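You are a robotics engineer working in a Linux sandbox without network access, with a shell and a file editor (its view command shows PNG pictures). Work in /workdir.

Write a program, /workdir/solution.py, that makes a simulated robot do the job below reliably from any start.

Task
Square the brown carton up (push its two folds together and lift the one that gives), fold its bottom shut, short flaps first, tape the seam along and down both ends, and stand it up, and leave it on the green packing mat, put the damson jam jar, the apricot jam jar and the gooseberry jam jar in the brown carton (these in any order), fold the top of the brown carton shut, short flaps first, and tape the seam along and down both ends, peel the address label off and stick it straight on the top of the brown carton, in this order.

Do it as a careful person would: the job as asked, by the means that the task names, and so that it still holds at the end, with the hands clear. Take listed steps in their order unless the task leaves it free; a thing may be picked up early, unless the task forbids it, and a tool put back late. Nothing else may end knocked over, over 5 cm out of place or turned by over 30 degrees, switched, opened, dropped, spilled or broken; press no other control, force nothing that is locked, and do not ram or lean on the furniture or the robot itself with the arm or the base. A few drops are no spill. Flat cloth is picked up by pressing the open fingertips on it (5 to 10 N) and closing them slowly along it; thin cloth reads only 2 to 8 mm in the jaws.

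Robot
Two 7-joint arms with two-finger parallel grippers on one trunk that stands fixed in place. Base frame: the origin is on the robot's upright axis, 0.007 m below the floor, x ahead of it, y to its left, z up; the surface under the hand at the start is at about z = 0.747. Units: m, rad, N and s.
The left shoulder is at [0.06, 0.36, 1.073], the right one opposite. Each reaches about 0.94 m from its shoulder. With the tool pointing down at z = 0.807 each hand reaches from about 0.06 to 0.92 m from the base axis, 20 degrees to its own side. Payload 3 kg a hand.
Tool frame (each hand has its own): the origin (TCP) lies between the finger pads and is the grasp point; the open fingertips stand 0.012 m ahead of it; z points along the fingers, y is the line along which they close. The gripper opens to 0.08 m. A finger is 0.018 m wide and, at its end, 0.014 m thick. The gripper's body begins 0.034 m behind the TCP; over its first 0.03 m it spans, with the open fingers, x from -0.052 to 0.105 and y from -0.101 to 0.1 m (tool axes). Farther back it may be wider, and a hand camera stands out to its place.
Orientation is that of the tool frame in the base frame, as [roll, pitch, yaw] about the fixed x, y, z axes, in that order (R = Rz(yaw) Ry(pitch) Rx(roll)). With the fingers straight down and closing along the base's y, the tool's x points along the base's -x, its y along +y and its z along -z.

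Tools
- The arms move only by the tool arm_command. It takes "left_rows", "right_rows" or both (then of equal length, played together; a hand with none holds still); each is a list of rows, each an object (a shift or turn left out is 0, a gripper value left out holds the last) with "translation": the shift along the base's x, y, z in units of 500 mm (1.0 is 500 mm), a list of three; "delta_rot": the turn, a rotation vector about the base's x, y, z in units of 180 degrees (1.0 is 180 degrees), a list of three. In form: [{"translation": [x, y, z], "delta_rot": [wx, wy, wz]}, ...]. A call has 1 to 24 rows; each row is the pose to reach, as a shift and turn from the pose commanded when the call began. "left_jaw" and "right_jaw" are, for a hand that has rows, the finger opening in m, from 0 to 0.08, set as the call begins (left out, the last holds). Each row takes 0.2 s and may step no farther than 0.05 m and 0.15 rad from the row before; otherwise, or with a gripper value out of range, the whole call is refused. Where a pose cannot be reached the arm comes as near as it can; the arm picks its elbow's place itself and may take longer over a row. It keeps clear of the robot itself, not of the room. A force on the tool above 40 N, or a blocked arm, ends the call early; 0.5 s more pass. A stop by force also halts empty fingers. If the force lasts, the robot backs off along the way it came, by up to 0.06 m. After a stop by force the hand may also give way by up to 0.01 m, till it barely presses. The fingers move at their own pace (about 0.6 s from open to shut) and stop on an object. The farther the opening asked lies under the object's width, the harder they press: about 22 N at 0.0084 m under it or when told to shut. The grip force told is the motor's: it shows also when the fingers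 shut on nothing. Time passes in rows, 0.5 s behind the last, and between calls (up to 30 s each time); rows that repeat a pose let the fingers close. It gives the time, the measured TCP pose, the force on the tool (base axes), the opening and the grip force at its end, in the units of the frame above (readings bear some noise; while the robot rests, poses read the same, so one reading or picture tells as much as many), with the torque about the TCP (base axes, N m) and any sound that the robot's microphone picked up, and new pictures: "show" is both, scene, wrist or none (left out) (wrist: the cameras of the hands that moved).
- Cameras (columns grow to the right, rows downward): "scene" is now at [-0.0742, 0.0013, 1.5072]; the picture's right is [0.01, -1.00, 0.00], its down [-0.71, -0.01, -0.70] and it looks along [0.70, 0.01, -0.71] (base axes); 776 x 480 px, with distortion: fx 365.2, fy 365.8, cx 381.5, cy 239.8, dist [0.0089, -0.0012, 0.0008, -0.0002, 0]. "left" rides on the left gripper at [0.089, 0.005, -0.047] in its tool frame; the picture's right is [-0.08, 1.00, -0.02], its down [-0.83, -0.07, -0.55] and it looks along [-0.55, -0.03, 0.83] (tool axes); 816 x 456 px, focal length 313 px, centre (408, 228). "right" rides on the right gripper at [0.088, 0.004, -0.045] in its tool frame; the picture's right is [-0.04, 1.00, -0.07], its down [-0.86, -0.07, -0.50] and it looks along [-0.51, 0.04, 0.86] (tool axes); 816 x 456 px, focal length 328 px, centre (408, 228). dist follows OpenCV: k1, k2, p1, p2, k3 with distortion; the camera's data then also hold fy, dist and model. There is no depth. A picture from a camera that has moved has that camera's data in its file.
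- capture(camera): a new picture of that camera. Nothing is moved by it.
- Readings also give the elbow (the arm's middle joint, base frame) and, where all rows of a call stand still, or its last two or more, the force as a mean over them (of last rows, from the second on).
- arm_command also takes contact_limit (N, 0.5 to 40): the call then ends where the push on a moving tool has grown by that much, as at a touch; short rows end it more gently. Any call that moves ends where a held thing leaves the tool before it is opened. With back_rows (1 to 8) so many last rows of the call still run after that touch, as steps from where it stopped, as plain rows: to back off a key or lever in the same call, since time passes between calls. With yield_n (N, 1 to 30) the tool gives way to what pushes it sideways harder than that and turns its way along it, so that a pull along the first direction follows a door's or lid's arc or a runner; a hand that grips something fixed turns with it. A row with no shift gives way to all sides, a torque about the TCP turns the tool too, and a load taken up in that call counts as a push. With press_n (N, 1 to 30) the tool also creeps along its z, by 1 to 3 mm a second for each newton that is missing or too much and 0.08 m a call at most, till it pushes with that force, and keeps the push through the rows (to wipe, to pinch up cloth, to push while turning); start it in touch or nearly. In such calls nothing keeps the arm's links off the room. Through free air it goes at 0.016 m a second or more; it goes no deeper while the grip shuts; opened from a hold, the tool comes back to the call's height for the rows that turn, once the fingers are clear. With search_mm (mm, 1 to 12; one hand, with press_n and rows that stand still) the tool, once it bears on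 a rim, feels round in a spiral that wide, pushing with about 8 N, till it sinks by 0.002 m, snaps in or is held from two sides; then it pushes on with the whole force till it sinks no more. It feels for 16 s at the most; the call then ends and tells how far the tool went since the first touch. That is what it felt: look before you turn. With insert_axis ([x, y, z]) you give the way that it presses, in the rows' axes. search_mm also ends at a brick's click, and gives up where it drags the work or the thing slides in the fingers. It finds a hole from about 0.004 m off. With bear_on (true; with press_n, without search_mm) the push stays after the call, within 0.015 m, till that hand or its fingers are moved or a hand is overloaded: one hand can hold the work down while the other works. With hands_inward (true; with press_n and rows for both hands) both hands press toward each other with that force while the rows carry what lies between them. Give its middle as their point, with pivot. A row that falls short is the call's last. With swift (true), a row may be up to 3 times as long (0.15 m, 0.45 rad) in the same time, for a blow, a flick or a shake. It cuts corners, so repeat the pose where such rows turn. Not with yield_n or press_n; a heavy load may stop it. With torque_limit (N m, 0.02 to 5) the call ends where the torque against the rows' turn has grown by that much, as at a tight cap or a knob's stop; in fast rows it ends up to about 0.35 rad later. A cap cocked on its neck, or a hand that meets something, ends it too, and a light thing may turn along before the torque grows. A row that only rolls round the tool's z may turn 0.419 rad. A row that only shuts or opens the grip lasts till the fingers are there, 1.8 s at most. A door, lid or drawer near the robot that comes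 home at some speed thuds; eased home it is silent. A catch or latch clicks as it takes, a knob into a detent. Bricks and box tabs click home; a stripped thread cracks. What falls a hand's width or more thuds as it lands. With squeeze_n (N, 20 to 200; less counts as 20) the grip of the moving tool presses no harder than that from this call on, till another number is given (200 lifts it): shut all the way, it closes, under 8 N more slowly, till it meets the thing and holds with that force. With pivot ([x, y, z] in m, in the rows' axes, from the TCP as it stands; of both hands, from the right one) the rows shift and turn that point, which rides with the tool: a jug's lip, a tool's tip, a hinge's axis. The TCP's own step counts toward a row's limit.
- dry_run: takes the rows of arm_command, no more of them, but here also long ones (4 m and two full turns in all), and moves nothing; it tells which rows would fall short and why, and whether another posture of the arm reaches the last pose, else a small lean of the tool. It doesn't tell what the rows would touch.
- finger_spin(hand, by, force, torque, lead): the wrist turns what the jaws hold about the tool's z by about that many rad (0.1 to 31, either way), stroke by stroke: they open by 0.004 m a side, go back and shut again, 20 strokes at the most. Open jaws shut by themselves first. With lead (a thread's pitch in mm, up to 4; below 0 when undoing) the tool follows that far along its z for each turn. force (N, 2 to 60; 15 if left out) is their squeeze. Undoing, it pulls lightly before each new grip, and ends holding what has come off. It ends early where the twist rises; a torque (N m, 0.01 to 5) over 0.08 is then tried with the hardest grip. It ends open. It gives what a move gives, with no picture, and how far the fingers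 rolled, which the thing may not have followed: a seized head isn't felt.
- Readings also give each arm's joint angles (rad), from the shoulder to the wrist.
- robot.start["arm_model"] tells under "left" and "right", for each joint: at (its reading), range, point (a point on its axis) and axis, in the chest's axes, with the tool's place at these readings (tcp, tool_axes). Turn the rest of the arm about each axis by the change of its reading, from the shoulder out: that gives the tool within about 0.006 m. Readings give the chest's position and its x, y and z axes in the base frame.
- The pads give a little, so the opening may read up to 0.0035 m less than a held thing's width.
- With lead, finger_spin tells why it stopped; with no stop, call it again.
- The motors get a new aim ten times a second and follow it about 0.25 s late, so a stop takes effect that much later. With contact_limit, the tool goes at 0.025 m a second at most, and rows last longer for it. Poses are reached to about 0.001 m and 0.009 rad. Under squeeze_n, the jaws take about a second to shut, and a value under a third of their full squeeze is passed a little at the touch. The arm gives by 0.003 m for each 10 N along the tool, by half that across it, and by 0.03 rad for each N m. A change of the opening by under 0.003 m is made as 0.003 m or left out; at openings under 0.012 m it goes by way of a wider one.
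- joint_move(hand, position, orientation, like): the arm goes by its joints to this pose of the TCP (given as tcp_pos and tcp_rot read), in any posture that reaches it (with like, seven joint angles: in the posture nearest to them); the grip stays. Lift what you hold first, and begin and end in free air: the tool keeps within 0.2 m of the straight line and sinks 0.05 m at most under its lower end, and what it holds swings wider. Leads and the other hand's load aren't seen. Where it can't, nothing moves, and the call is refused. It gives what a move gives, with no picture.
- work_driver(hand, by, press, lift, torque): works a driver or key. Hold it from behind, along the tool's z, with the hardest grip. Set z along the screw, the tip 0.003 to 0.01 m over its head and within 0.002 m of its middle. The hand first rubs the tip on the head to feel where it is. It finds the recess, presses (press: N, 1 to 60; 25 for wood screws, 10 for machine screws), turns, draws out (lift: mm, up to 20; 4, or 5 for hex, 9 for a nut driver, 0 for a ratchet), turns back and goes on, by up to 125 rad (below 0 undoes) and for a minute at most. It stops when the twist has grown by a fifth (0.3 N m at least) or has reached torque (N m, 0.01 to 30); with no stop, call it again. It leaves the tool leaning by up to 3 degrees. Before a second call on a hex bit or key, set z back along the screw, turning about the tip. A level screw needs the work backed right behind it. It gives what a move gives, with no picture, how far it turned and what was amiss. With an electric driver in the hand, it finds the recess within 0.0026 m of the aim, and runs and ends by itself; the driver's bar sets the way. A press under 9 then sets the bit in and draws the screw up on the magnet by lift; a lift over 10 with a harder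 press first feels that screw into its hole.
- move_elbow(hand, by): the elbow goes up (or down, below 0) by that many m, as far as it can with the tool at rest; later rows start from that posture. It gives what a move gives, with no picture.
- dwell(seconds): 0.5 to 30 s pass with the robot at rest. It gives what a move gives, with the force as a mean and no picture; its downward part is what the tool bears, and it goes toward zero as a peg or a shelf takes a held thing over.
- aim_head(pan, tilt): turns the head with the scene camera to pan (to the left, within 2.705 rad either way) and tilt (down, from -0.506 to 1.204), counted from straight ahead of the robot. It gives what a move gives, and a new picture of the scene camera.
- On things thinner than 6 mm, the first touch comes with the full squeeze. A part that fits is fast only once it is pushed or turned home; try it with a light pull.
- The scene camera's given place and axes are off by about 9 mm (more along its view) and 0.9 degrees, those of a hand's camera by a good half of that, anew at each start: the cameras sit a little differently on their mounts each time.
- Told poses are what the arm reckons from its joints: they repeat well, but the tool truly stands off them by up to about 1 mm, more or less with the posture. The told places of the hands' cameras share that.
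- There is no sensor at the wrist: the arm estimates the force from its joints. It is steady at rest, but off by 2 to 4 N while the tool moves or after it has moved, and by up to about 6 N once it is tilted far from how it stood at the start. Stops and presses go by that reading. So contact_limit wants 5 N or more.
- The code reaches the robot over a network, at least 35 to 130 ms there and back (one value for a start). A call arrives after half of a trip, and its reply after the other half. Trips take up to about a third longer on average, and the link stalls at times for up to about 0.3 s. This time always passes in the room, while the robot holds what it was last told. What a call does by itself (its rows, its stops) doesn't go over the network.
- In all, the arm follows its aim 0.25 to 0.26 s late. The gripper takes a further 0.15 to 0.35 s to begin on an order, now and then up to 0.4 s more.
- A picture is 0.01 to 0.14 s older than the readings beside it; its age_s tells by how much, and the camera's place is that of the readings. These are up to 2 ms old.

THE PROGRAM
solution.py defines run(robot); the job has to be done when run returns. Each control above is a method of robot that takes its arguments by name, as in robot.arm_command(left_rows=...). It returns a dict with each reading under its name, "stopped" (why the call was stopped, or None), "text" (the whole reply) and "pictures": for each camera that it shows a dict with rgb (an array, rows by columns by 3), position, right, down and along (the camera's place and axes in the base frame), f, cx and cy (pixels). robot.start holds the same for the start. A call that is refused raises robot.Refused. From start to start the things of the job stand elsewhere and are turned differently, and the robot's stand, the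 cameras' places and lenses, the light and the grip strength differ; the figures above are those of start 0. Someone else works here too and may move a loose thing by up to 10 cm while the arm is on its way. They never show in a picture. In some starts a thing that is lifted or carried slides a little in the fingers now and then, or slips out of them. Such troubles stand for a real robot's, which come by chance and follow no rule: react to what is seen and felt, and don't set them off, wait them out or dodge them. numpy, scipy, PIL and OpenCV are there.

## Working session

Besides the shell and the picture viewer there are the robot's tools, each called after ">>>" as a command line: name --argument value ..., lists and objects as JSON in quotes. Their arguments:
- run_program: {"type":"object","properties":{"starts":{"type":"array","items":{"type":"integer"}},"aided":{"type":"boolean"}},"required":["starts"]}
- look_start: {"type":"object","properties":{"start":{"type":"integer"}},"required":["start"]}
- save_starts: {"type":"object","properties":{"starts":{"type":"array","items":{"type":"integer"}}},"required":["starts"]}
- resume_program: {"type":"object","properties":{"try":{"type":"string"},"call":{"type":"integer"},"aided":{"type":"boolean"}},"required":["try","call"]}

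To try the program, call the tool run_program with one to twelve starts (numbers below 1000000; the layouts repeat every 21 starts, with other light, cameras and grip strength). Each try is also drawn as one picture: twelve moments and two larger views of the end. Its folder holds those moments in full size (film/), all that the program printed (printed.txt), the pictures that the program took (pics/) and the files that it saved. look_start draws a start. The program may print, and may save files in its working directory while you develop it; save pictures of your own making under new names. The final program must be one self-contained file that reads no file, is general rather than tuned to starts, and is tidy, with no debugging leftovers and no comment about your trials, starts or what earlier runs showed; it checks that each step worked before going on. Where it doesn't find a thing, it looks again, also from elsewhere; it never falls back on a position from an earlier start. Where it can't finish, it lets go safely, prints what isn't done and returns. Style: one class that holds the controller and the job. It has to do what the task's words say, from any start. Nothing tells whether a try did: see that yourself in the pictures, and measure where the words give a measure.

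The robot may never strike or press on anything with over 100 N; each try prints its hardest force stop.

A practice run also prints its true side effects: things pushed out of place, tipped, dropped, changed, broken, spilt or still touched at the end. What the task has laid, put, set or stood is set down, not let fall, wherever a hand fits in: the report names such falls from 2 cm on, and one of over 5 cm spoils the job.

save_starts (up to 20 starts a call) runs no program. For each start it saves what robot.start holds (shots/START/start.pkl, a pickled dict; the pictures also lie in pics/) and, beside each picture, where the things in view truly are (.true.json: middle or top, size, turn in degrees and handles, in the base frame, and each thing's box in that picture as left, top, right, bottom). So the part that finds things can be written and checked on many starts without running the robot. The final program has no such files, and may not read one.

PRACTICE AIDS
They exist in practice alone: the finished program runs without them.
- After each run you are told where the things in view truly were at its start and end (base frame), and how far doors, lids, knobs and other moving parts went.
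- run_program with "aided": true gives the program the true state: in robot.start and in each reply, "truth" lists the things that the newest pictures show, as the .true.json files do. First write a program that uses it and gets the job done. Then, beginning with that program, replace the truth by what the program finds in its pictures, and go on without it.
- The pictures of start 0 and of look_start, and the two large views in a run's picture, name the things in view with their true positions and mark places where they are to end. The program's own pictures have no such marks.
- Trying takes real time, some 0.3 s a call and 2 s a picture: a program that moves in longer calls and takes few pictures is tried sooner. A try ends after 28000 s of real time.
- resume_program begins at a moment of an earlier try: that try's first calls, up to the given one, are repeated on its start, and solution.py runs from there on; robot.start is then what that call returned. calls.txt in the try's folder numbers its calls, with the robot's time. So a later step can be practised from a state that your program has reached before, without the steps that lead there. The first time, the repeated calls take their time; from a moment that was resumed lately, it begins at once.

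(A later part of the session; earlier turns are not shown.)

```bash
cd /workdir && sed -n 1,430p src/d_job.py
```

```text
    # ------------------------------------------------------------------ keeping track

    def tour(self, aside=0.0):
        """Pictures of the whole table, with the hands' cameras turned every way."""
        def pose(hand, x, y, z, bearing, tilt):
            return vec(x - aside, SIDE[hand] * (y + aside), z + aside), leaning(heading(SIDE[hand] * bearing * DEG), tilt)

        for hand in SIDE:
            self.swing(hand, pose(hand, 0.5, 0.42, 1.1, 180, 10))
        shots = self.look('scene', *SIDE)
        for view in ((0.56, 0.19, 1.03, 165, 0), (0.68, 0.24, 1.03, 30, -15), (0.64, 0.24, 1.08, 90, 15)):
            self.move_both(pose, view, jaw=0.08)
            shots += self.look(*SIDE)
        return shots

    def seek(self, name, find, shots=None):
        """Finds a thing in the given pictures, or else in new ones from elsewhere."""
        found = find(shots) if shots else None
        for aside in (0.0, 0.04, 0.08):
            found = found or find(self.tour(aside))
        if not found:
            raise RuntimeError(f'the {name} is not to be found')
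        return found

    def home_in(self, hand, name, find, thing, hover):
        """Hovers over a thing and follows it till it is seen where the hand expects it."""
        def is_expected(found):
            return found and np.linalg.norm(found['place'] - thing['place']) < 0.012

        for _ in range(5):
            hover(thing)
            seen = find(self.look(hand, 'scene'), near=thing['place'])
            if is_expected(seen):
                return seen
            self.shift(hand, 0.06 * Z)
            if not seen:
                self.let_go()
                seen = self.seek(name, find)
                if is_expected(seen):
                    hover(seen)
                    return seen
            thing = seen
        raise RuntimeError(f'the {name} cannot be pinned down')

    def expect(self, stance, place, yaw):
        """The carton as it would be in another stance and place."""
        return {**self.box, 'stance': stance, 'yaw': yaw, 'place': vec(*place[:2], self.table + STANCES[stance][1])}

    def inspect(self, loose=None, others=()):
        """Looks at the carton from three sides; others are the stances that it may have instead of the expected."""
        for aside in (0.0, 0.05, 0.1):
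            self.stand_by(aside=aside)
            self.move_both(self.aim.get, (), jaw=0.08)
            self.shots = self.look('scene', *SIDE)
            box = self.find_carton(self.shots, self.box, loose)
            if box['match'] < 0.55:
                guesses = [self.expect(stance, box['place'], self.box['yaw'] + quarter * np.pi / 2)
                           for stance in {self.box['stance'], *others} for quarter in (0, -1, 1)]
                guesses += [{**self.box, 'angle': angle * DEG} for angle in (2, 45) if loose == 'angle']
                box = max([box] + [self.find_carton(self.shots, guess, loose) for guess in guesses],
                          key=lambda found: found['score'])
            if box['match'] > 0.35:
                self.box = box
                return
        raise RuntimeError('the carton is not to be made out')

    def check_unmoved(self):
        """Breaks off if card now shows where the last look saw the table, or the mat where it saw card."""
        before, now = self.shots[0], self.look('scene')[0]
        pixels = self.project(now, self.table_top(0.005, near=self.box['place'], span=0.3)[:, None] + ring(0.005, [0], 6))
        changed = (self.shows(before, pixels, ['table', 'mat']) & self.shows(now, pixels, ['card'])
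                   | self.shows(before, pixels, ['card']) & self.shows(now, pixels, ['mat']))
        if changed.all(1).sum() > 25:
            raise InterruptedError('the carton has moved')

    def attempt(self, action, *arguments):
        try:
            action(*arguments)
            return True
        except InterruptedError:
            self.let_go()
            return False

    def achieve(self, action, done, tries=3, **expected):
        """Repeats an action on the carton, with a look after each time, till it has worked."""
        for _ in range(tries):
            if done():
                return True
            self.attempt(action)
            self.inspect(**expected)
        return done()

    @staticmethod
    def require(fact, failure):
        if not fact:
            raise RuntimeError(failure)

    def is_at(self, goal, distance, angle):
        return (np.linalg.norm((self.box['place'] - goal['place'])[:2]) < distance
                and abs(wrap(self.box['yaw'] - goal['yaw'])) < angle * DEG)

    def ahead_and_left(self):
        return turn(Z, self.box['yaw']).T[:2]

    # ------------------------------------------------------------------ making room

    def survey(self):
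        """Finds everything, and chooses where to square the carton (bay), work on it (bench) and keep the jars."""
        self.box = self.seek('carton', self.find_flat_carton)
        shots = self.overview[0]
        self.balance(shots)
        self.mat = self.seek('mat', self.find_mat, shots)
        self.gun = self.seek('tape gun', self.find_gun, shots)
        self.label = self.seek('label', self.find_label, shots)
        for kind, name in LIDS.items():
            self.jars[kind] = self.seek(name + ' jar', partial(self.find_jar, kind=kind), shots)
        self.plan(shots)

    def plan(self, shots):
        feeder = posed(self.label, np.vstack([border(0.12, 0.12) + 0.04 * X, border(*LABEL[:2])]))
        roll = np.vstack(self.gun_shape(self.gun)[0][0][::2])
        handle = posed(self.gun, grid(np.linspace(-0.188, -0.06, 6), (-0.037, -0.017), [0]))
        hands, cameras = ((-0.118, 0.118), (-0.28, 0.16)), ((-0.035, 0.035), (-0.37, 0.23))
        x, y, _ = self.mat['place']

        def merit(bay):
            room = min(clearance(np.vstack([feeder, roll]), bay, hands, cameras).min(),
                       clearance(handle, bay, hands).min(), 0.02)
            return (room + 0.1 * min(clearance(handle, bay, cameras).min(), 0.01) - 0.03 * abs(bay['yaw'])
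                    - abs(bay['place'] - 0.67 * X) @ (0.06, 0.03, 0))

        places = grid(np.arange(max(0.6, x - 0.13), x + 0.01, 0.01), y + np.arange(-0.1, 0.13, 0.01), [self.table])
        self.bay = max(({'place': place, 'yaw': yaw} for place in places for yaw in np.arange(-12, 13, 4) * DEG), key=merit)
        easiest = vec(0.66, min(-0.06, 0.66 - x, feeder[:, 1].min() - 0.215), self.table)
        on_mat = np.clip((easiest - self.mat['place']) @ turn(Z, self.mat['yaw']), (-0.028, -0.09, 0), (0.028, 0.09, 0))
        place = posed(self.mat, on_mat)
        lack = np.hypot(*(place - SHOULDER)[:2]) - 0.68
        self.bench = {'place': place, 'yaw': np.clip(min(self.mat['yaw'] / 2, -2.2 * lack), -0.14, 0)}

        spots = posed(self.mat, grid(np.arange(-0.15, 0.1, 0.01), np.arange(-0.615, -0.35, 0.01), [0]))
        bare = self.share(shots, (spots[:, None] + ring(0.05, [0], 8))[:, :, None], ['table']).min(1)
        room = np.min([clearance(spots, self.gun, ((-0.19, 0.125), (-0.075, 0.055)), ((-0.135, -0.04), (-0.13, 0.075))),
                       clearance(spots, self.bay, hands, cameras), 0.8 - np.hypot(*(spots - SHOULDER).T[:2]),
                       *[np.hypot(*(spots - jar['place']).T[:2]) - 0.03 for jar in self.jars.values()]], axis=0)
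        for kind in LIDS:
            self.spots[kind] = spots[np.argmax(np.minimum(room, 0.05) + 0.1 * np.minimum(bare, 0.25)
                                               - spots @ (0.01, 0.02, 0))]
            room[np.linalg.norm(spots - self.spots[kind], axis=1) < 0.078] = -1

    def lift_jar(self, kind, height):
        """Takes a jar by its lid with the right hand; returns the tool's axes."""
        def finger_room(jar, out):
            gaps = [np.linalg.norm(jar['place'] + offset * np.cross(out, Z) - other['place'])
                    for name, other in self.jars.items() if name != kind for offset in (-0.04, 0.04)]
            return min([0.037, *gaps])

        def grip_pose(jar, above):
            reach = (jar['place'] - SHOULDER) * (1, 1, 0)
            lack = np.linalg.norm(reach) - 0.75
            out = max((turn(Z, twist) @ unit(reach) for twist in (0, 0.3, -0.3, 0.6, -0.6)), key=partial(finger_room, jar))
            axes = leaning(out, -280 * lack / (out @ unit(reach))) if lack > 0.02 else leaning(-out, 0)
            return vec(*jar['place'][:2], self.table + height) - above * axes[:, 2], axes

        def hover(jar):
            self.swing('right', grip_pose(jar, 0.16))
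            self.move('right', grip_pose(jar, 0.05), jaw=0.062)

        find = partial(self.find_jar, kind=kind)
        jar = self.jars[kind] = self.home_in('right', LIDS[kind] + ' jar', find, self.jars[kind], hover)
        self.move('right', moved(grip_pose(jar, 0), 0.025 * Z), grip_pose(jar, 0), step=0.012)
        self.grasp('right', 0.034, 0.056)
        self.shift('right', 0.03 * Z, step=0.006)
        self.move('right', grip_pose(jar, 0.1), step=0.02)
        return self.aim['right'][1]

    def park_jar(self, kind):
        height, spot = JAR - 0.004, self.spots[kind]
        axes = self.lift_jar(kind, height)
        down = vec(*spot[:2], self.table + height), axes
        self.move('right', moved(down, 0.085 * Z), moved(down, 0.012 * Z), step=0.025)
        self.jars[kind] = {'place': spot + JAR * Z}
        self.parked.add(kind)
        self.move('right', down, step=0.004)
        self.grip('right', 0.062)
        self.shift('right', 0.13 * Z)

    def make_room(self):
        self.survey()
        for kind in sorted(LIDS, key=lambda lid: np.linalg.norm(self.jars[lid]['place'] - SHOULDER)):
            self.require(any(self.attempt(self.park_jar, kind) for _ in range(4)), 'a jar is in the way')
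        self.inspect()
        self.achieve(self.drag, lambda: self.is_at(self.bay, 0.008, 4), tries=6)
        self.require(self.is_at(self.bay, 0.02, 12), 'the flat carton will not slide')

    def drag(self):
        """Slides the flat carton toward the bay under the fingertips; circling helps it to follow a wide turn."""
        hand = 'left' if max(posed(thing, -0.06 * Y)[1] for thing in (self.box, self.bay)) > 0.03 else 'right'
        twist = np.clip(wrap(self.bay['yaw'] - self.box['yaw']), -1.6, 1.6)
        bearing = (wrap(self.box['yaw'] + twist / 2 - SIDE[hand] * 0.6, np.pi) + SIDE[hand] * (np.pi / 2 + 0.6)
                   - twist / 2)

        def pose(thing, share, height):
            return posed(thing, vec(0, -0.06, height)), leaning(heading(bearing + share * twist), 0)

        self.swing(hand, pose(self.box, 0, 0.16))
        self.move(hand, pose(self.box, 0, 0.1), jaw=0.08)
        self.check_unmoved()
        self.move(hand, pose(self.box, 0, 0.029), step=0.015)
        self.touch(hand, 0.02)
        height = self.aim[hand][0][2] - self.table
        circles = int(abs(twist) / (35 * DEG) + 0.8)
        way = [pose(self.bay, 0 if circles else 1.2, height)]
        way += [moved(pose(self.bay, 1.15 * k, height), 0.02 * (X - heading(2 * np.pi * circles * k)))
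                for k in np.linspace(0, 1, 12 * circles + 1)[1:]]
        self.move(hand, *way, step=0.014)
        self.box = self.expect('lying', self.bay['place'], self.box['yaw'] + 0.9 * twist)
        self.shift(hand, 0.2 * Z)

    # ------------------------------------------------------------------ erecting the carton

    def fold_pose(self, hand, across, height, tilt):
        """The fingertips' inner edge beside the lying carton."""
        left = self.ahead_and_left()[1]
        point = vec(*self.box['place'][:2], self.felt.get(hand, self.table) + height) + across * left
        return tip(point, leaning(SIDE[hand] * left, tilt), -0.009)

    def push_square(self):
        """Pushes the two folds together, lifts the right one and bends it past square, for it springs back."""
        start = max(self.box['angle'] / DEG, 2) if self.box['angle'] > 5 * DEG else 2

        def pose(hand, angle, gap=0.0, above=0.0):
            eased = min(1, angle / 34)
            slide = np.diff(np.interp((start, angle), (25, 70), (0, -0.04)))[0]
            if hand == 'left':
                across = 0.0927 + 0.006 * eased + np.interp(angle, (68, 84, 92), (0, 0.012, 0.026))
                return self.fold_pose(hand, across + slide + gap, 0.0025 + 0.005 * eased + above, 7.5 + 10.5 * eased)
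            across = -0.092 - 0.007 * eased - WIDTH * np.cos(angle * DEG)
            height = 0.0045 + WIDTH * np.sin(angle * DEG) - 0.005 * eased + np.interp(angle, (100, 135), (0, 0.002))
            return self.fold_pose(hand, across + slide - gap, height + above, 4)

        self.move_both(pose, (start, 0.018, 0.11), jaw=0.05)
        self.check_unmoved()
        self.move_both(pose, (start, 0.018, 0.005), step=0.02)
        if not self.felt and start == 2:
            self.feel_table()
        self.move_both(pose, (start, 0.014), (start,), step=0.004)
        self.move_both(pose, *[(angle,) for angle in np.linspace(start, max(start, 92), 46)])
        left = self.ahead_and_left()[1]
        self.shift('left', 0.01 * left, 0.02 * left + 0.1 * Z, 0.17 * left + 0.2 * Z)
        self.move('right', *[pose('right', angle) for angle in range(94, 135, 2)])
        self.wait(8)
        self.move('right', *[pose('right', angle, 0, 0.002) for angle in range(130, 99, -5)], pose('right', 96, 0, 0.012),
                  pose('right', 92, 0, 0.08))
        self.box = {**self.box, 'angle': np.pi / 2, 'place': self.box['place'] - 0.04 * (start < 45) * left}

    def feel_table(self):
        """Touches the table beside both folds, and tunes the cameras to the height found."""
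        felt = {}
        for hand, across in (('right', -0.255), ('left', 0.115)):
            self.move(hand, self.fold_pose(hand, across, 0.007, 0))
            felt[hand] = self.table + 0.007 - self.touch(hand, 0.02)
        self.felt, self.table = felt, np.mean(list(felt.values()))
        self.calibrate(0.0004)
        self.box = self.expect('lying', self.box['place'], self.box['yaw'])

    def square_up(self):
        self.achieve(self.push_square, lambda: self.box['angle'] > 80 * DEG, tries=4, loose='angle')
        self.require(self.box['angle'] > 70 * DEG, 'the carton will not open')

    def tip_up(self, stance, yaw):
        """Takes the lying carton by its upper near flap and tips it up over its far edge onto the bench."""
        ahead, left = self.ahead_and_left()
        corners = (self.panels(self.box) - vec(0, 0, self.table)) @ turn(Z, self.box['yaw'])
        depth = STANCES[stance][1]
        middle = corners[::3].mean((0, 1))
        height = corners[::3].mean(1)[:, 2].max()
        length = depth + 0.056 + (SHORT_RIM if self.box['stance'] == 'on end' else LONG_RIM)
        edge = ahead * (middle[0] + depth) + left * middle[1] + self.table * Z
        x, y, _ = self.bench['place']
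        goal = vec(min(x, 0.66 - 0.3 * y * (stance == 'upright')), y, self.table)
        reach = edge - length * ahead - SHOULDER
        skew = np.clip(np.arctan2(reach[1], reach[0]) - 30 * DEG - wrap(self.box['yaw']), -0.3, 0.15)

        def pose(share, back=0.0):
            tilt = turn(Z, wrap(self.box['yaw']) * (1 - share)) @ turn(Y, share * np.pi / 2)
            pivot = edge + share * (goal - height / 2 * X - edge)
            return pivot + tilt @ vec(-length - back, 0, height), tilt @ frame(heading(skew), -Y)

        self.swing('right', moved(pose(0, 0.03), (0.33 - height) * Z))
        self.move('right', pose(0, 0.045), jaw=0.04, step=0.03)
        self.check_unmoved()
        self.move('right', pose(0), step=0.015)
        self.grasp('right', 0.0015, 0.008)
        self.move('right', *[pose(share) for share in np.linspace(0.125, 1, 8)], step=0.015, swivel=0.07)
        self.box = self.expect(stance, goal, yaw)
        self.grip('right', 0.04)
        self.shift('right', 0.04 * Z, vec(-0.06, -0.04, 0.09), step=0.02)

    def pinch_pose(self, box, wall, aside=0.0):
        """The hand on the standing flap in that direction of the carton's frame; the far one is bent in, for reach."""
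        side = turn(Z, box['yaw']) @ np.cross(wall, Z)
        crease = posed(box, wall * (END, FLANK, 0) + (SHORT_RIM if wall[0] else LONG_RIM) * Z)
        bend = turn(side, 6 * DEG * wall[0])
        return crease + aside * side + bend @ Z * 0.057, bend @ leaning(side, 15)

    def slide_to(self, goal, wall):
        """Slides and turns the standing carton by one flap."""
        start = dict(self.box)

        def pose(share):
            return self.pinch_pose({'place': start['place'] + share * (goal['place'] - start['place']) * (1, 1, 0),
                                    'yaw': start['yaw'] + share * wrap(goal['yaw'] - start['yaw'])}, wall)

        self.move('right', moved(pose(0), 0.045 * Z), jaw=0.05)
        self.check_unmoved()
        self.move('right', pose(0), step=0.015)
        self.grasp('right', 0.0015, 0.008)
        self.move('right', *[pose(share) for share in np.linspace(0.125, 1, 8)], step=0.015, swivel=0.1)
        self.box = self.expect(start['stance'], goal['place'], goal['yaw'])
        self.grip('right', 0.04)
        self.shift('right', 0.04 * Z, vec(-0.04, -0.04, 0.08), step=0.02)

    def crease_bottom_short_flaps(self):
        """Bends both short flaps deep into the inverted carton, so that they spring back to level."""
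        def pose(hand, outward, height, tilt=30):
            out = SIDE[hand] * self.ahead_and_left()[0]
            axes = leaning(out, tilt, self.ahead_and_left()[1])
            return tip(self.box['place'] + out * (END + outward) + Z * (SHORT_RIM + height), axes, y=-SIDE[hand] * 0.04)

        for hand in SIDE:
            self.swing(hand, pose(hand, 0.03, 0.15))
        self.move_both(pose, (0.03, 0.1), jaw=0.08)
        self.check_unmoved()
        self.move_both(pose, (0.03, 0.055))
        way = [(-0.035, 0.02), (-0.03, 0), (-0.028, -0.018), (-0.024, -0.026), (-0.019, -0.03, 25)]
        self.move_both(pose, (-0.02, 0.045), *way, (-0.016, -0.031, 22.5), step=0.008)
        self.wait(10)
        self.box['flaps'][BOTTOM, SHORT] = np.pi / 2
        self.move_both(pose, *way[::-1], (-0.035, 0.04), (0, 0.14), step=0.012)

    def flap_pose(self, hand, angle, radius, tilt, above=0.0, face=1):
        """Both fingertips on the outer (face 1) or inner face of the long flap on that hand's side."""
        out = SIDE[hand] * self.ahead_and_left()[1]
        point = self.on_flap(out, FLANK, LONG_RIM + above, angle, radius, face)
        return tip(point, leaning(out, tilt), -0.0085 * face)

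    def end_flap_pose(self, hand, angle, radius, above=0.0, *, face, tilt, aside, finger):
        """One fingertip on a short flap: the near one for the left hand, the far one for the right."""
        ahead, out = SIDE[hand] * self.ahead_and_left()
        axes = leaning(out, tilt)
        point = self.on_flap(-ahead, END, SHORT_RIM + above, angle, radius, face) + aside * out
        return tip(point, axes, 0.0085, -finger * np.sign(axes[:, 1] @ ahead))

    def on_flap(self, out, distance, rim, angle, radius, face):
        cos, sin = np.cos(angle * DEG), np.sin(angle * DEG)
        return (self.box['place'] + out * distance + Z * rim + radius * (Z * cos - out * sin)
                + face * BOARD / 2 * (out * cos + Z * sin))

    def crease_bottom_long_flaps(self):
        self.move_both(self.flap_pose, (-25, 0.055, 20, 0.06), jaw=0.04)
        self.check_unmoved()
        self.move_both(self.flap_pose, (-25, 0.055, 20))
        way = [(angle, np.interp(angle, (15, 60), (0.052, 0.045)), 20) for angle in (0, 15, 30, 45, 60, 72, 83, 95)]
        self.move_both(self.flap_pose, *way, step=0.008, softly=True)
        self.wait(10)
        self.box['flaps'][BOTTOM, LONG] = 52 * DEG
        self.move_both(self.flap_pose, *way[:2:-1], (20, 0.09, 20), (0, 0.13, 20), step=0.012)

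    def shut_bottom(self):
        def flaps(which):
            return self.box['flaps'][BOTTOM, which].min() / DEG

        def turn_to(goal):
            return self.achieve(lambda: self.slide_to(goal, -Y), lambda: self.is_at(goal, 0.035, 9))

        self.require(self.achieve(lambda: self.tip_up('inverted', np.pi / 2), lambda: self.box['stance'] == 'inverted',
                                  others=['lying']), 'the carton will not stand on its top flaps')
        place = np.minimum(self.bench['place'], (0.665, 1, 1))
        for _ in range(3):
            self.require(turn_to({'place': place, 'yaw': np.pi / 2}), 'the carton will not turn')
            self.box['flaps'][BOTTOM, SHORT] = 0
            self.achieve(self.crease_bottom_short_flaps, lambda: flaps(SHORT) > 45, loose=BOTTOM)
            self.require(turn_to({'place': place + 0.01 * X, 'yaw': 2 * DEG}), 'the carton will not turn')
            if self.achieve(self.crease_bottom_long_flaps, lambda: flaps(LONG) > 35, tries=2, loose=BOTTOM):
                return
        raise RuntimeError('the bottom flaps will not fold')

    def tumble(self):
        """Takes the inverted carton between both hands and lays it on its far end."""
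        start, left = self.box['place'], self.ahead_and_left()[1]
        goal = self.expect('on end', vec(0.7, self.bench['place'][1]), self.box['yaw'])

        def pose(hand, gap, share, above=0.0):
            out, tilt = SIDE[hand] * left, turn(left, share * np.pi / 2)
            hold = start + share * (goal['place'] - start) + tilt @ (0.022 * Z - 0.055 * np.cross(left, Z))
            return tip(hold + (0.074 + gap) * out + above * Z, tilt @ turn(left, -38 * DEG) @ frame(-out, Z))

        for hand in SIDE:
            self.swing(hand, pose(hand, 0.07, 0, 0.16))
        self.move_both(pose, (0.04, 0, 0.07), jaw=0.04)
        self.check_unmoved()
        self.move_both(pose, (0.015, 0, 0.02), (0.01, 0), step=0.02)
        self.move_both(pose, (-0.006, 0), step=0.005)
        self.move_both(pose, *[(-0.006, k, 0.008 + 0.05 * abs(np.sin(np.pi * k)) ** 0.9) for k in np.linspace(0, 1, 13)],
                       step=0.01, swivel=0.07)
        self.box = goal
        self.move_both(pose, (-0.006, 1), (0.012, 1), step=0.004)
        self.move_both(pose, (0.02, 1, 0.04), (0.08, 1, 0.17), step=0.03)

    def stand_up(self):
        def turn_over():
            if self.box['stance'] == 'inverted':
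                self.tumble()
            else:
                self.tip_up('upright', 0.0)

        self.require(self.achieve(turn_over, lambda: self.box['stance'] == 'upright', tries=6,
                                  others=['inverted', 'on end', 'on its side', 'upright']), 'the carton will not stand')
        self.achieve(lambda: self.slide_to(self.bench, X), lambda: self.is_at(self.bench, 0.005, 2))
        self.require(self.is_at(self.bench, 0.02, 8), 'the carton will not slide onto the mat')

    # ------------------------------------------------------------------ taping

    def gun_pose(self, gun, above=0.0):
        """The hand on the lying gun's handle, leaning back so that the handle's end is propped against it."""
        return posed(gun, HANDLE + above * vec(-0.3, 0, 1)), leaning(-heading(gun['yaw']), 17)

    def take_gun(self):
        def hover(gun):
```

```bash
cd /workdir && sed -n 430,800p src/d_job.py
```

```text
        def hover(gun):
            self.swing('right', self.gun_pose(gun, 0.16))
            self.move('right', self.gun_pose(gun, 0.1), jaw=0.08)

        self.gun = self.home_in('right', 'tape gun', self.find_gun, self.gun, hover)
        self.gun_home = self.gun_home or self.gun
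        self.move('right', self.gun_pose(self.gun, 0.03), jaw=0.05, step=0.015)
        self.move('right', self.gun_pose(self.gun), step=0.006)
        self.grasp('right', 0.016, 0.028)
        self.shift('right', 0.02 * Z, step=0.005)
        self.move('right', self.gun_pose(self.gun, 0.15), step=0.015)

    def hold_of_gun(self, slip=(0, 0, 0)):
        """The gun's origin and axes in the tool frame, after it slid by (x, z) and drooped in the fingers."""
        axes = leaning(-X, 17).T @ turn(Y, slip[2])
        return axes @ (vec(slip[0], 0, slip[1]) - HANDLE), axes

    def gauge_gun(self):
        """Sees how the gun sits in the hand."""
        shots = self.look('scene', 'left')
        place, axes = self.pose('right')
        (solids, kinds), = self.gun_shape({'place': 0 * Z, 'yaw': 0})

        def shape(state):
            origin, held = self.hold_of_gun(state['slip'])
            return [([place + (origin + solid @ held.T) @ axes.T for solid in solids], kinds)]

        fits = [self.fit(shots, shape, {'slip': droop * Z}, {'slip': vec(0.005, 0.003, 0.04)}, (6, 4, 3, 3))
                for droop in (0, -0.1, 0.1, -0.2, 0.2)]
        seen = max(fits, key=lambda fitted: fitted['match'] * (1 - 1.5 * abs(fitted['slip'][2])))
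        return seen['slip'] if seen['match'] > 0.12 else np.zeros(3)

    def roller_pose(self, slip, roller, axes):
        """The tool pose that puts the gun's roller there, with the gun's axes so."""
        origin, held = self.hold_of_gun(slip)
        return roller - axes @ held.T @ (origin + held @ ROLLER), axes @ held.T

    def return_gun(self):
        self.gun, self.gun_home = self.gun_home, None
        self.move('right', self.gun_pose(self.gun, 0.15), step=0.03, swivel=0.1)
        self.move('right', moved(self.gun_pose(self.gun), 0.03 * Z), step=0.02)
        self.move('right', self.gun_pose(self.gun), step=0.004)
        self.grip('right', 0.05)
        self.move('right', self.gun_pose(self.gun, 0.17), step=0.02)

    def lay_tape(self, end):
        """Lays tape up the far end, along the seam and down the near end while the left hand holds the flaps down.

        Tells whether it was heard to take all the way down both ends.
        """
        ahead, left = self.ahead_and_left()
        top, slip, stuck = self.box['place'] + LID * Z, np.zeros(3), []

        def gun(along, height, pitch, aside=0.0):
            nose = ahead * np.cos(pitch * DEG) - Z * np.sin(pitch * DEG)
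            return self.roller_pose(slip, top + along * ahead + height * Z - aside * left,
                                    np.column_stack([nose, np.cross(nose, left), -left]))

        def holder(along, aside, height, tilt=42, bearing=28):
            out = turn(Z, -bearing * DEG) @ -ahead
            return tip(top + along * ahead + aside * left + height * Z, leaning(out, tilt), 0.0085)

        def roll(*stages, step=0.004):
            self.move('right', *[gun(*stage) for stage in stages], step=step, swivel=0.06)

        def press_on(side, depth, pitch):
            """Presses the roller on one end, bit by bit and at last with a tap, till tape is heard to run off."""
            roll((0.126 * side - 0.003, -depth, pitch - 2), (0.121 * side - 0.002, -depth, pitch), step=0.008)
            idle = self.force('right')
            for distance in np.arange(0.115, 0.102, -0.003):
                roll((distance * side, -depth, pitch))
                if self.heard('rip') or (self.force('right') - idle) @ ahead * side > 8:
                    break
            if not self.heard('rip'):
                roll(*[((distance + gap) * side, -depth, pitch) for gap in (0.01, 0.01, -0.005)], step=0.016)
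            stuck.append(self.heard('rip'))
            roll((0.126 * side - 0.003, -depth, pitch - 2), step=0.008)

        self.move('right', gun(0.1, 0.1, 30, 0.22), step=0.025, swivel=0.1)
        slip = self.gauge_gun()
        self.swing('left', holder(-0.072, 0, 0.11))
        self.check_unmoved()
        self.move('left', holder(-0.072, 0, 0.045), jaw=0.07, step=0.01)
        self.move('left', holder(-0.072, 0, 0.006), holder(-0.072, 0, -0.0078), jaw=0.044, step=0.006, softly=True)
        self.move('right', gun(0.13, 0.03, 72), gun(0.127, -0.015, 81), step=0.02, swivel=0.08)
        for depth in LEG[::-1]:
            press_on(1, depth, 87)
        roll((0.12, 0.022, 78), (0.092, 0.024, 82), (0.092, 0.017, 82), step=0.008)
        self.touch('right', 0.018)
        slip[0] += self.aim['right'][0][2] - gun(0.092, 0.0065, 82)[0][2]
        roll((-0.009, 0.0063, 82))
        self.box['flaps'][end] = np.pi / 2
        self.move('left', holder(-0.08, 0, 0.04), holder(-0.06, 0.11, 0.05, 35, 70), holder(0.04, 0.075, 0.03, 35, 90),
                  jaw=0.08, step=0.02)
        self.move('left', *[holder(0.04, 0.062, height, 35, 90) for height in (0.006, -0.008)], step=0.008, softly=True)
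        roll((-0.009, 0.0055, 82), (-0.097, 0.0067, 72))
        roll((-0.1, 0.022, 70), (-0.11, 0.022, 32), (-0.129, 0.016, 30), step=0.008)
        for depth in LEG:
            press_on(-1, depth, 32)
        roll((-0.145, -LEG[-1], 30), (-0.15, 0, 30, 0.1), (-0.1, 0.08, 30, 0.2), step=0.012)
        self.shift('left', 0.03 * Z, 0.14 * Z + 0.06 * left - 0.04 * ahead)
        return all(stuck)

    def tape_cover(self):
        """The share of the seam that shows more orange than the card to either side of it."""
        strips = posed(self.box, grid(np.linspace(-0.094, 0.094, 12), (-0.047, -0.011, 0.011, 0.047), [LID]))
        tints = [self.sample(shot, shot.hue, strips).sum(-1).reshape(-1, 4) @ vec(-0.5, 0.5, 0.5, -0.5)
                 for shot in self.shots]
        return (np.nan_to_num(tints).max(0) > 0.17).mean()

    def tape(self, end):
        for _ in range(3):
            self.require(any(self.attempt(self.take_gun) for _ in range(4)), 'the tape gun cannot be held')
            try:
                ends_taped = self.lay_tape(end)
            except InterruptedError:
                ends_taped = False
                for hand in SIDE:
                    self.attempt(self.shift, hand, 0.05 * Z, vec(0, 0.1 * SIDE[hand], 0.14))
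            if 0.012 < self.reply['right_grip_width'] < 0.03:
                self.attempt(self.return_gun)
            self.inspect()
            if ends_taped and self.tape_cover() > 0.95:
                return
        self.require(self.tape_cover() > 0.8, 'the tape does not hold')

    # ------------------------------------------------------------------ filling and shutting

    def flare_long_flaps(self):
        def pose(hand, angle, radius=0.05, above=0.0):
            return self.flap_pose(hand, angle, radius, np.interp(angle, (-90, 0), (5, 18)), above, face=-1)

        self.move_both(pose, (18, 0.055, 0.05), jaw=0.08)
        self.check_unmoved()
        self.move_both(pose, (18, 0.055), step=0.02)
        self.move_both(pose, *[(angle,) for angle in range(0, -106, -15)], step=0.008)
        self.wait(5)
        self.box['flaps'][TOP, LONG] = -60 * DEG
        self.move_both(pose, (-90, 0.05, 0.03), (-60, 0.05, 0.14), step=0.015)

    def hold_far_flap(self):
        pose = self.pinch_pose(self.box, X, 0.03)
        self.move('right', moved(pose, 0.045 * Z - 0.01 * X), jaw=0.06)
        self.check_unmoved()
        self.move('right', pose, step=0.02)
        if self.box['flaps'][TOP, 1] < 25 * DEG:
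            self.grasp('right', 0.0015, 0.008)

    def flare_near_flap(self):
        pose = partial(self.end_flap_pose, 'left', face=-1, tilt=12, aside=0.015, finger=-0.04)
        self.hold_far_flap()
        self.move('left', pose(-20, 0.055, 0.06), pose(14, 0.055, 0.035), pose(14, 0.055), jaw=0.08)
        self.move('left', *[pose(angle, 0.05) for angle in range(0, -106, -15)], step=0.008)
        self.wait(5)
        self.box['flaps'][TOP, 3] = -60 * DEG
        self.move('left', pose(-90, 0.05, 0.03), pose(-60, 0.05, 0.13), step=0.015)
        self.grip('right', 0.05)
        self.shift('right', vec(-0.01, 0, 0.045), vec(-0.08, -0.08, 0.11), step=0.02)

    def seat_pose(self, seat):
        return posed(self.box, vec(*seat, JAR + 2 * BOARD - LID)), leaning(-self.ahead_and_left()[0], 0)

    def load_jar(self, kind, seat):
        down = self.seat_pose(seat)
        self.lift_jar(kind, JAR)
        self.shift('right', 0.08 * Z, step=0.025)
        self.move('right', moved(down, 0.17 * Z), moved(down, 0.11 * Z), step=0.025, swivel=0.1)
        self.move('right', moved(down, 0.01 * Z), step=0.01)
        self.move('right', down, step=0.003)
        self.grip('right', self.reply['right_grip_width'] + 0.011)
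        self.shift('right', 0.05 * Z, step=0.01)

    def jar_is_in(self, kind, seat):
        self.move('right', moved(self.seat_pose(seat), 0.16 * Z))
        inside = posed(self.box, patch(LENGTH - 0.04, WIDTH - 0.04, 21) + 0.01 * Z)
        return self.agreement(self.look('right'), [(ring(0.01, [0]), self.lid_colours(kind))], inside).max() > 0.8

    def fill(self):
        """Bends the top flaps out of the hand's way and sets the jars in."""
        for flare, which in ((self.flare_long_flaps, LONG), (self.flare_near_flap, 3)):
            self.require(self.achieve(flare, lambda: self.box['flaps'][TOP, which].max() < -40 * DEG, loose=TOP),
                         'the top flaps will not open')
        for kind, seat in zip(LIDS, ((-0.06, -0.018), (-0.002, 0.022), (0.046, -0.02))):
            for _ in range(4):
                self.attempt(self.load_jar, kind, seat)
                is_in = self.jar_is_in(kind, seat)
                self.inspect(loose=TOP)
                if is_in:
                    del self.jars[kind]
                    break
            else:
                raise RuntimeError(f'the {LIDS[kind]} jar is not in the carton')

    def crease_top(self):
        """Folds the short flaps in and, while the far one is held down, the long flaps over them."""
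        near = partial(self.end_flap_pose, 'left', face=1, tilt=20, aside=0.045, finger=-0.054)
        far = partial(self.end_flap_pose, 'right', face=1, tilt=17, aside=0.045, finger=0.04)
        rising = [(-72, 0.06), (-45, 0.056), (-20, 0.052), (0, 0.05)]
        self.hold_far_flap()
        self.move('left', near(-78, 0.085, 0.12), near(-78, 0.085), jaw=0.08)
        self.move('left', *[near(*stage) for stage in rising + [(30, 0.046), (60, 0.04), (75, 0.037), (91, 0.035)]],
                  step=0.008)
        self.grip('right', 0.08)
        self.move('right', *[far(*stage) for stage in ((0, 0.046), (20, 0.046), (45, 0.05), (70, 0.056), (82, 0.06),
                                                       (92, 0.06))], step=0.008)
        for hand in SIDE:
            self.shift(hand, 0.06 * Z, step=0.015)
            self.move(hand, self.flap_pose(hand, -78, 0.085, 10, 0.06), self.flap_pose(hand, -78, 0.085, 10))
            self.move(hand, *[self.flap_pose(hand, angle, radius, np.interp(angle, (-70, 0, 60), (10, 20, 23)))
                              for angle, radius in rising + [(30, 0.048), (60, 0.045), (80, 0.045), (94, 0.045)]],
                      step=0.008, softly=True)
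        self.wait(10)
        self.box['flaps'][TOP] = vec(47, 88, 47, 88) * DEG
        self.move_both(self.flap_pose, (70, 0.05, 22), (40, 0.05, 21), (0, 0.05, 20, 0.05), (0, 0.05, 20, 0.12), step=0.012)

    def shut_top(self):
        def is_folded():
            return self.box['flaps'][TOP, LONG].min() > 30 * DEG and self.box['flaps'][TOP, SHORT].min() > 5 * DEG

        self.require(self.achieve(self.crease_top, is_folded, loose=TOP), 'the top flaps will not fold')
        self.box['flaps'][TOP, SHORT] = np.pi / 2

    # ------------------------------------------------------------------ labelling

    def label_pose(self, thing, along, height, slope):
        """The fingertips, one above the other, sloping down along a label's length.

        The wrist cannot bend straight up from the forearm, so the fingers point a little to one side of it.
        """
        reach = self.label['place'] - SHOULDER * (1, -1, 1)
        off = wrap(self.label['yaw'] - np.arctan2(reach[1], reach[0]))
        side = 1 if off > -8 * DEG else -1
        fingers = heading(thing['yaw']) * np.cos(slope * DEG) - Z * np.sin(slope * DEG)
        axes = frame(fingers, heading(thing['yaw'] + side * np.pi / 2)) @ turn(Y, max(22 * DEG - side * off, 0))
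        return tip(posed(thing, vec(along, 0, height)), axes)

    def peel_label(self):
        def hover(label):
            self.swing('left', self.label_pose(label, -0.06, 0.13, 35))
            self.move('left', self.label_pose(label, -0.05, 0.08, 40), jaw=0.04)

        self.label = self.home_in('left', 'label', self.find_label, self.label, hover)
        pose = partial(self.label_pose, self.label)
        self.move('left', pose(-0.07, 0.02, 30), step=0.02)
        self.move('left', pose(-0.055, 0.007, 30), pose(-0.0275, 0.004, 30), step=0.008)
        self.grip('left', 0.012)
        self.grip('left', 0, squeeze=20)
        self.move('left', pose(-0.008, 0.1, 30), step=0.003)

    def lay_label(self):
        """Lays the label's free end on the carton, where the right hand holds it while the left comes off its glue."""
        ahead, left = self.ahead_and_left()
        spot = {**self.box, 'place': posed(self.box, vec(-0.036, 0.035, LID))}
        pose = partial(self.label_pose, spot, slope=35)
        pin = tip(posed(spot, 0.034 * X), leaning(unit(ahead - left), 22, 2 * ahead - left))
        way = [moved(pin, shift) for shift in (0.17 * Z - 0.26 * left, 0.04 * Z + 0.01 * ahead - 0.12 * left, 0.025 * Z)]
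        self.grip('left', 0, squeeze=20)
        self.move('left', moved(self.aim['left'], 0.04 * Z), pose(-0.017, 0.11), pose(-0.017, 0.055), step=0.015, swivel=0.07)
        self.move('left', pose(-0.017, 0.042), pose(-0.025, 0.022), step=0.004)
        self.move('right', *way, jaw=0)
        self.move('right', moved(pin, 0.009 * Z), step=0.006)
        self.touch('right', 0.016)
        self.grip('left', 0.012)
        self.move('left', pose(-0.055, 0.032), step=0.003)
        self.move('right', *way[::-1], step=0.025)
        self.move('left', pose(-0.06, 0.16), step=0.02)

    def find_stuck_label(self):
        marks = [(patch(0.07, 0.044, 3), ['white']), (border(0.11, 0.08), but('white'))]
        found = self.locate(self.shots, marks, 2 * LID, 0.012, np.arange(-90, 90, 12) * DEG, self.box['place'])
        label = self.settle(self.shots, self.sheet_shape(LABEL, 'white'), found)
        return label if label['match'] > 0.4 else None

    def press_label(self, label):
        axes = leaning(self.ahead_and_left()[1], 20)
        self.move('left', tip(label['place'] + 0.03 * Z, axes), jaw=0)
        for spot in posed(label, grid((0, 0.028, -0.028), (0, 0.018, -0.018), [0])):
            self.move('left', moved(self.aim['left'], 0.012 * Z), tip(spot + 0.007 * Z, axes), tip(spot - 0.003 * Z, axes),
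                      step=0.01, softly=True)
        self.shift('left', 0.15 * Z)

    def stick_label(self):
        on_feeder, pressed = True, False
        for _ in range(4):
            label = self.find_stuck_label()
            if label:
                pressed = self.attempt(self.press_label, label)
            elif not on_feeder or self.attempt(self.peel_label):
                self.attempt(self.lay_label)
            self.inspect()
            if pressed:
                break
            on_feeder = self.find_label(self.shots, self.label['place'])
        label = self.find_stuck_label()
        self.require(pressed and label, 'the label is not on the carton')
        self.require(abs(wrap(label['yaw'] - self.box['yaw'], np.pi)) < 10 * DEG, 'the label is askew')

    # ------------------------------------------------------------------ the job

    def steps(self):
        return [('make room', self.make_room), ('square the carton up', self.square_up),
                ('fold its bottom shut', self.shut_bottom), ('tape its bottom', partial(self.tape, BOTTOM)),
                ('stand it on the mat', self.stand_up), ('put the jars in', self.fill),
                ('fold its top shut', self.shut_top), ('tape its top', partial(self.tape, TOP)),
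                ('stick the label on', self.stick_label)]

    def work(self):
        steps = self.steps()
        for index, (_, step) in enumerate(steps):
            try:
                step()
            except (RuntimeError, InterruptedError) as trouble:
                self.let_go()
                print(f'Not done ({trouble}):', ', '.join(name for name, _ in steps[index:]))
                return
        print('The carton is packed, taped and labelled.')


def run(robot):
    Packer(robot).work()
```

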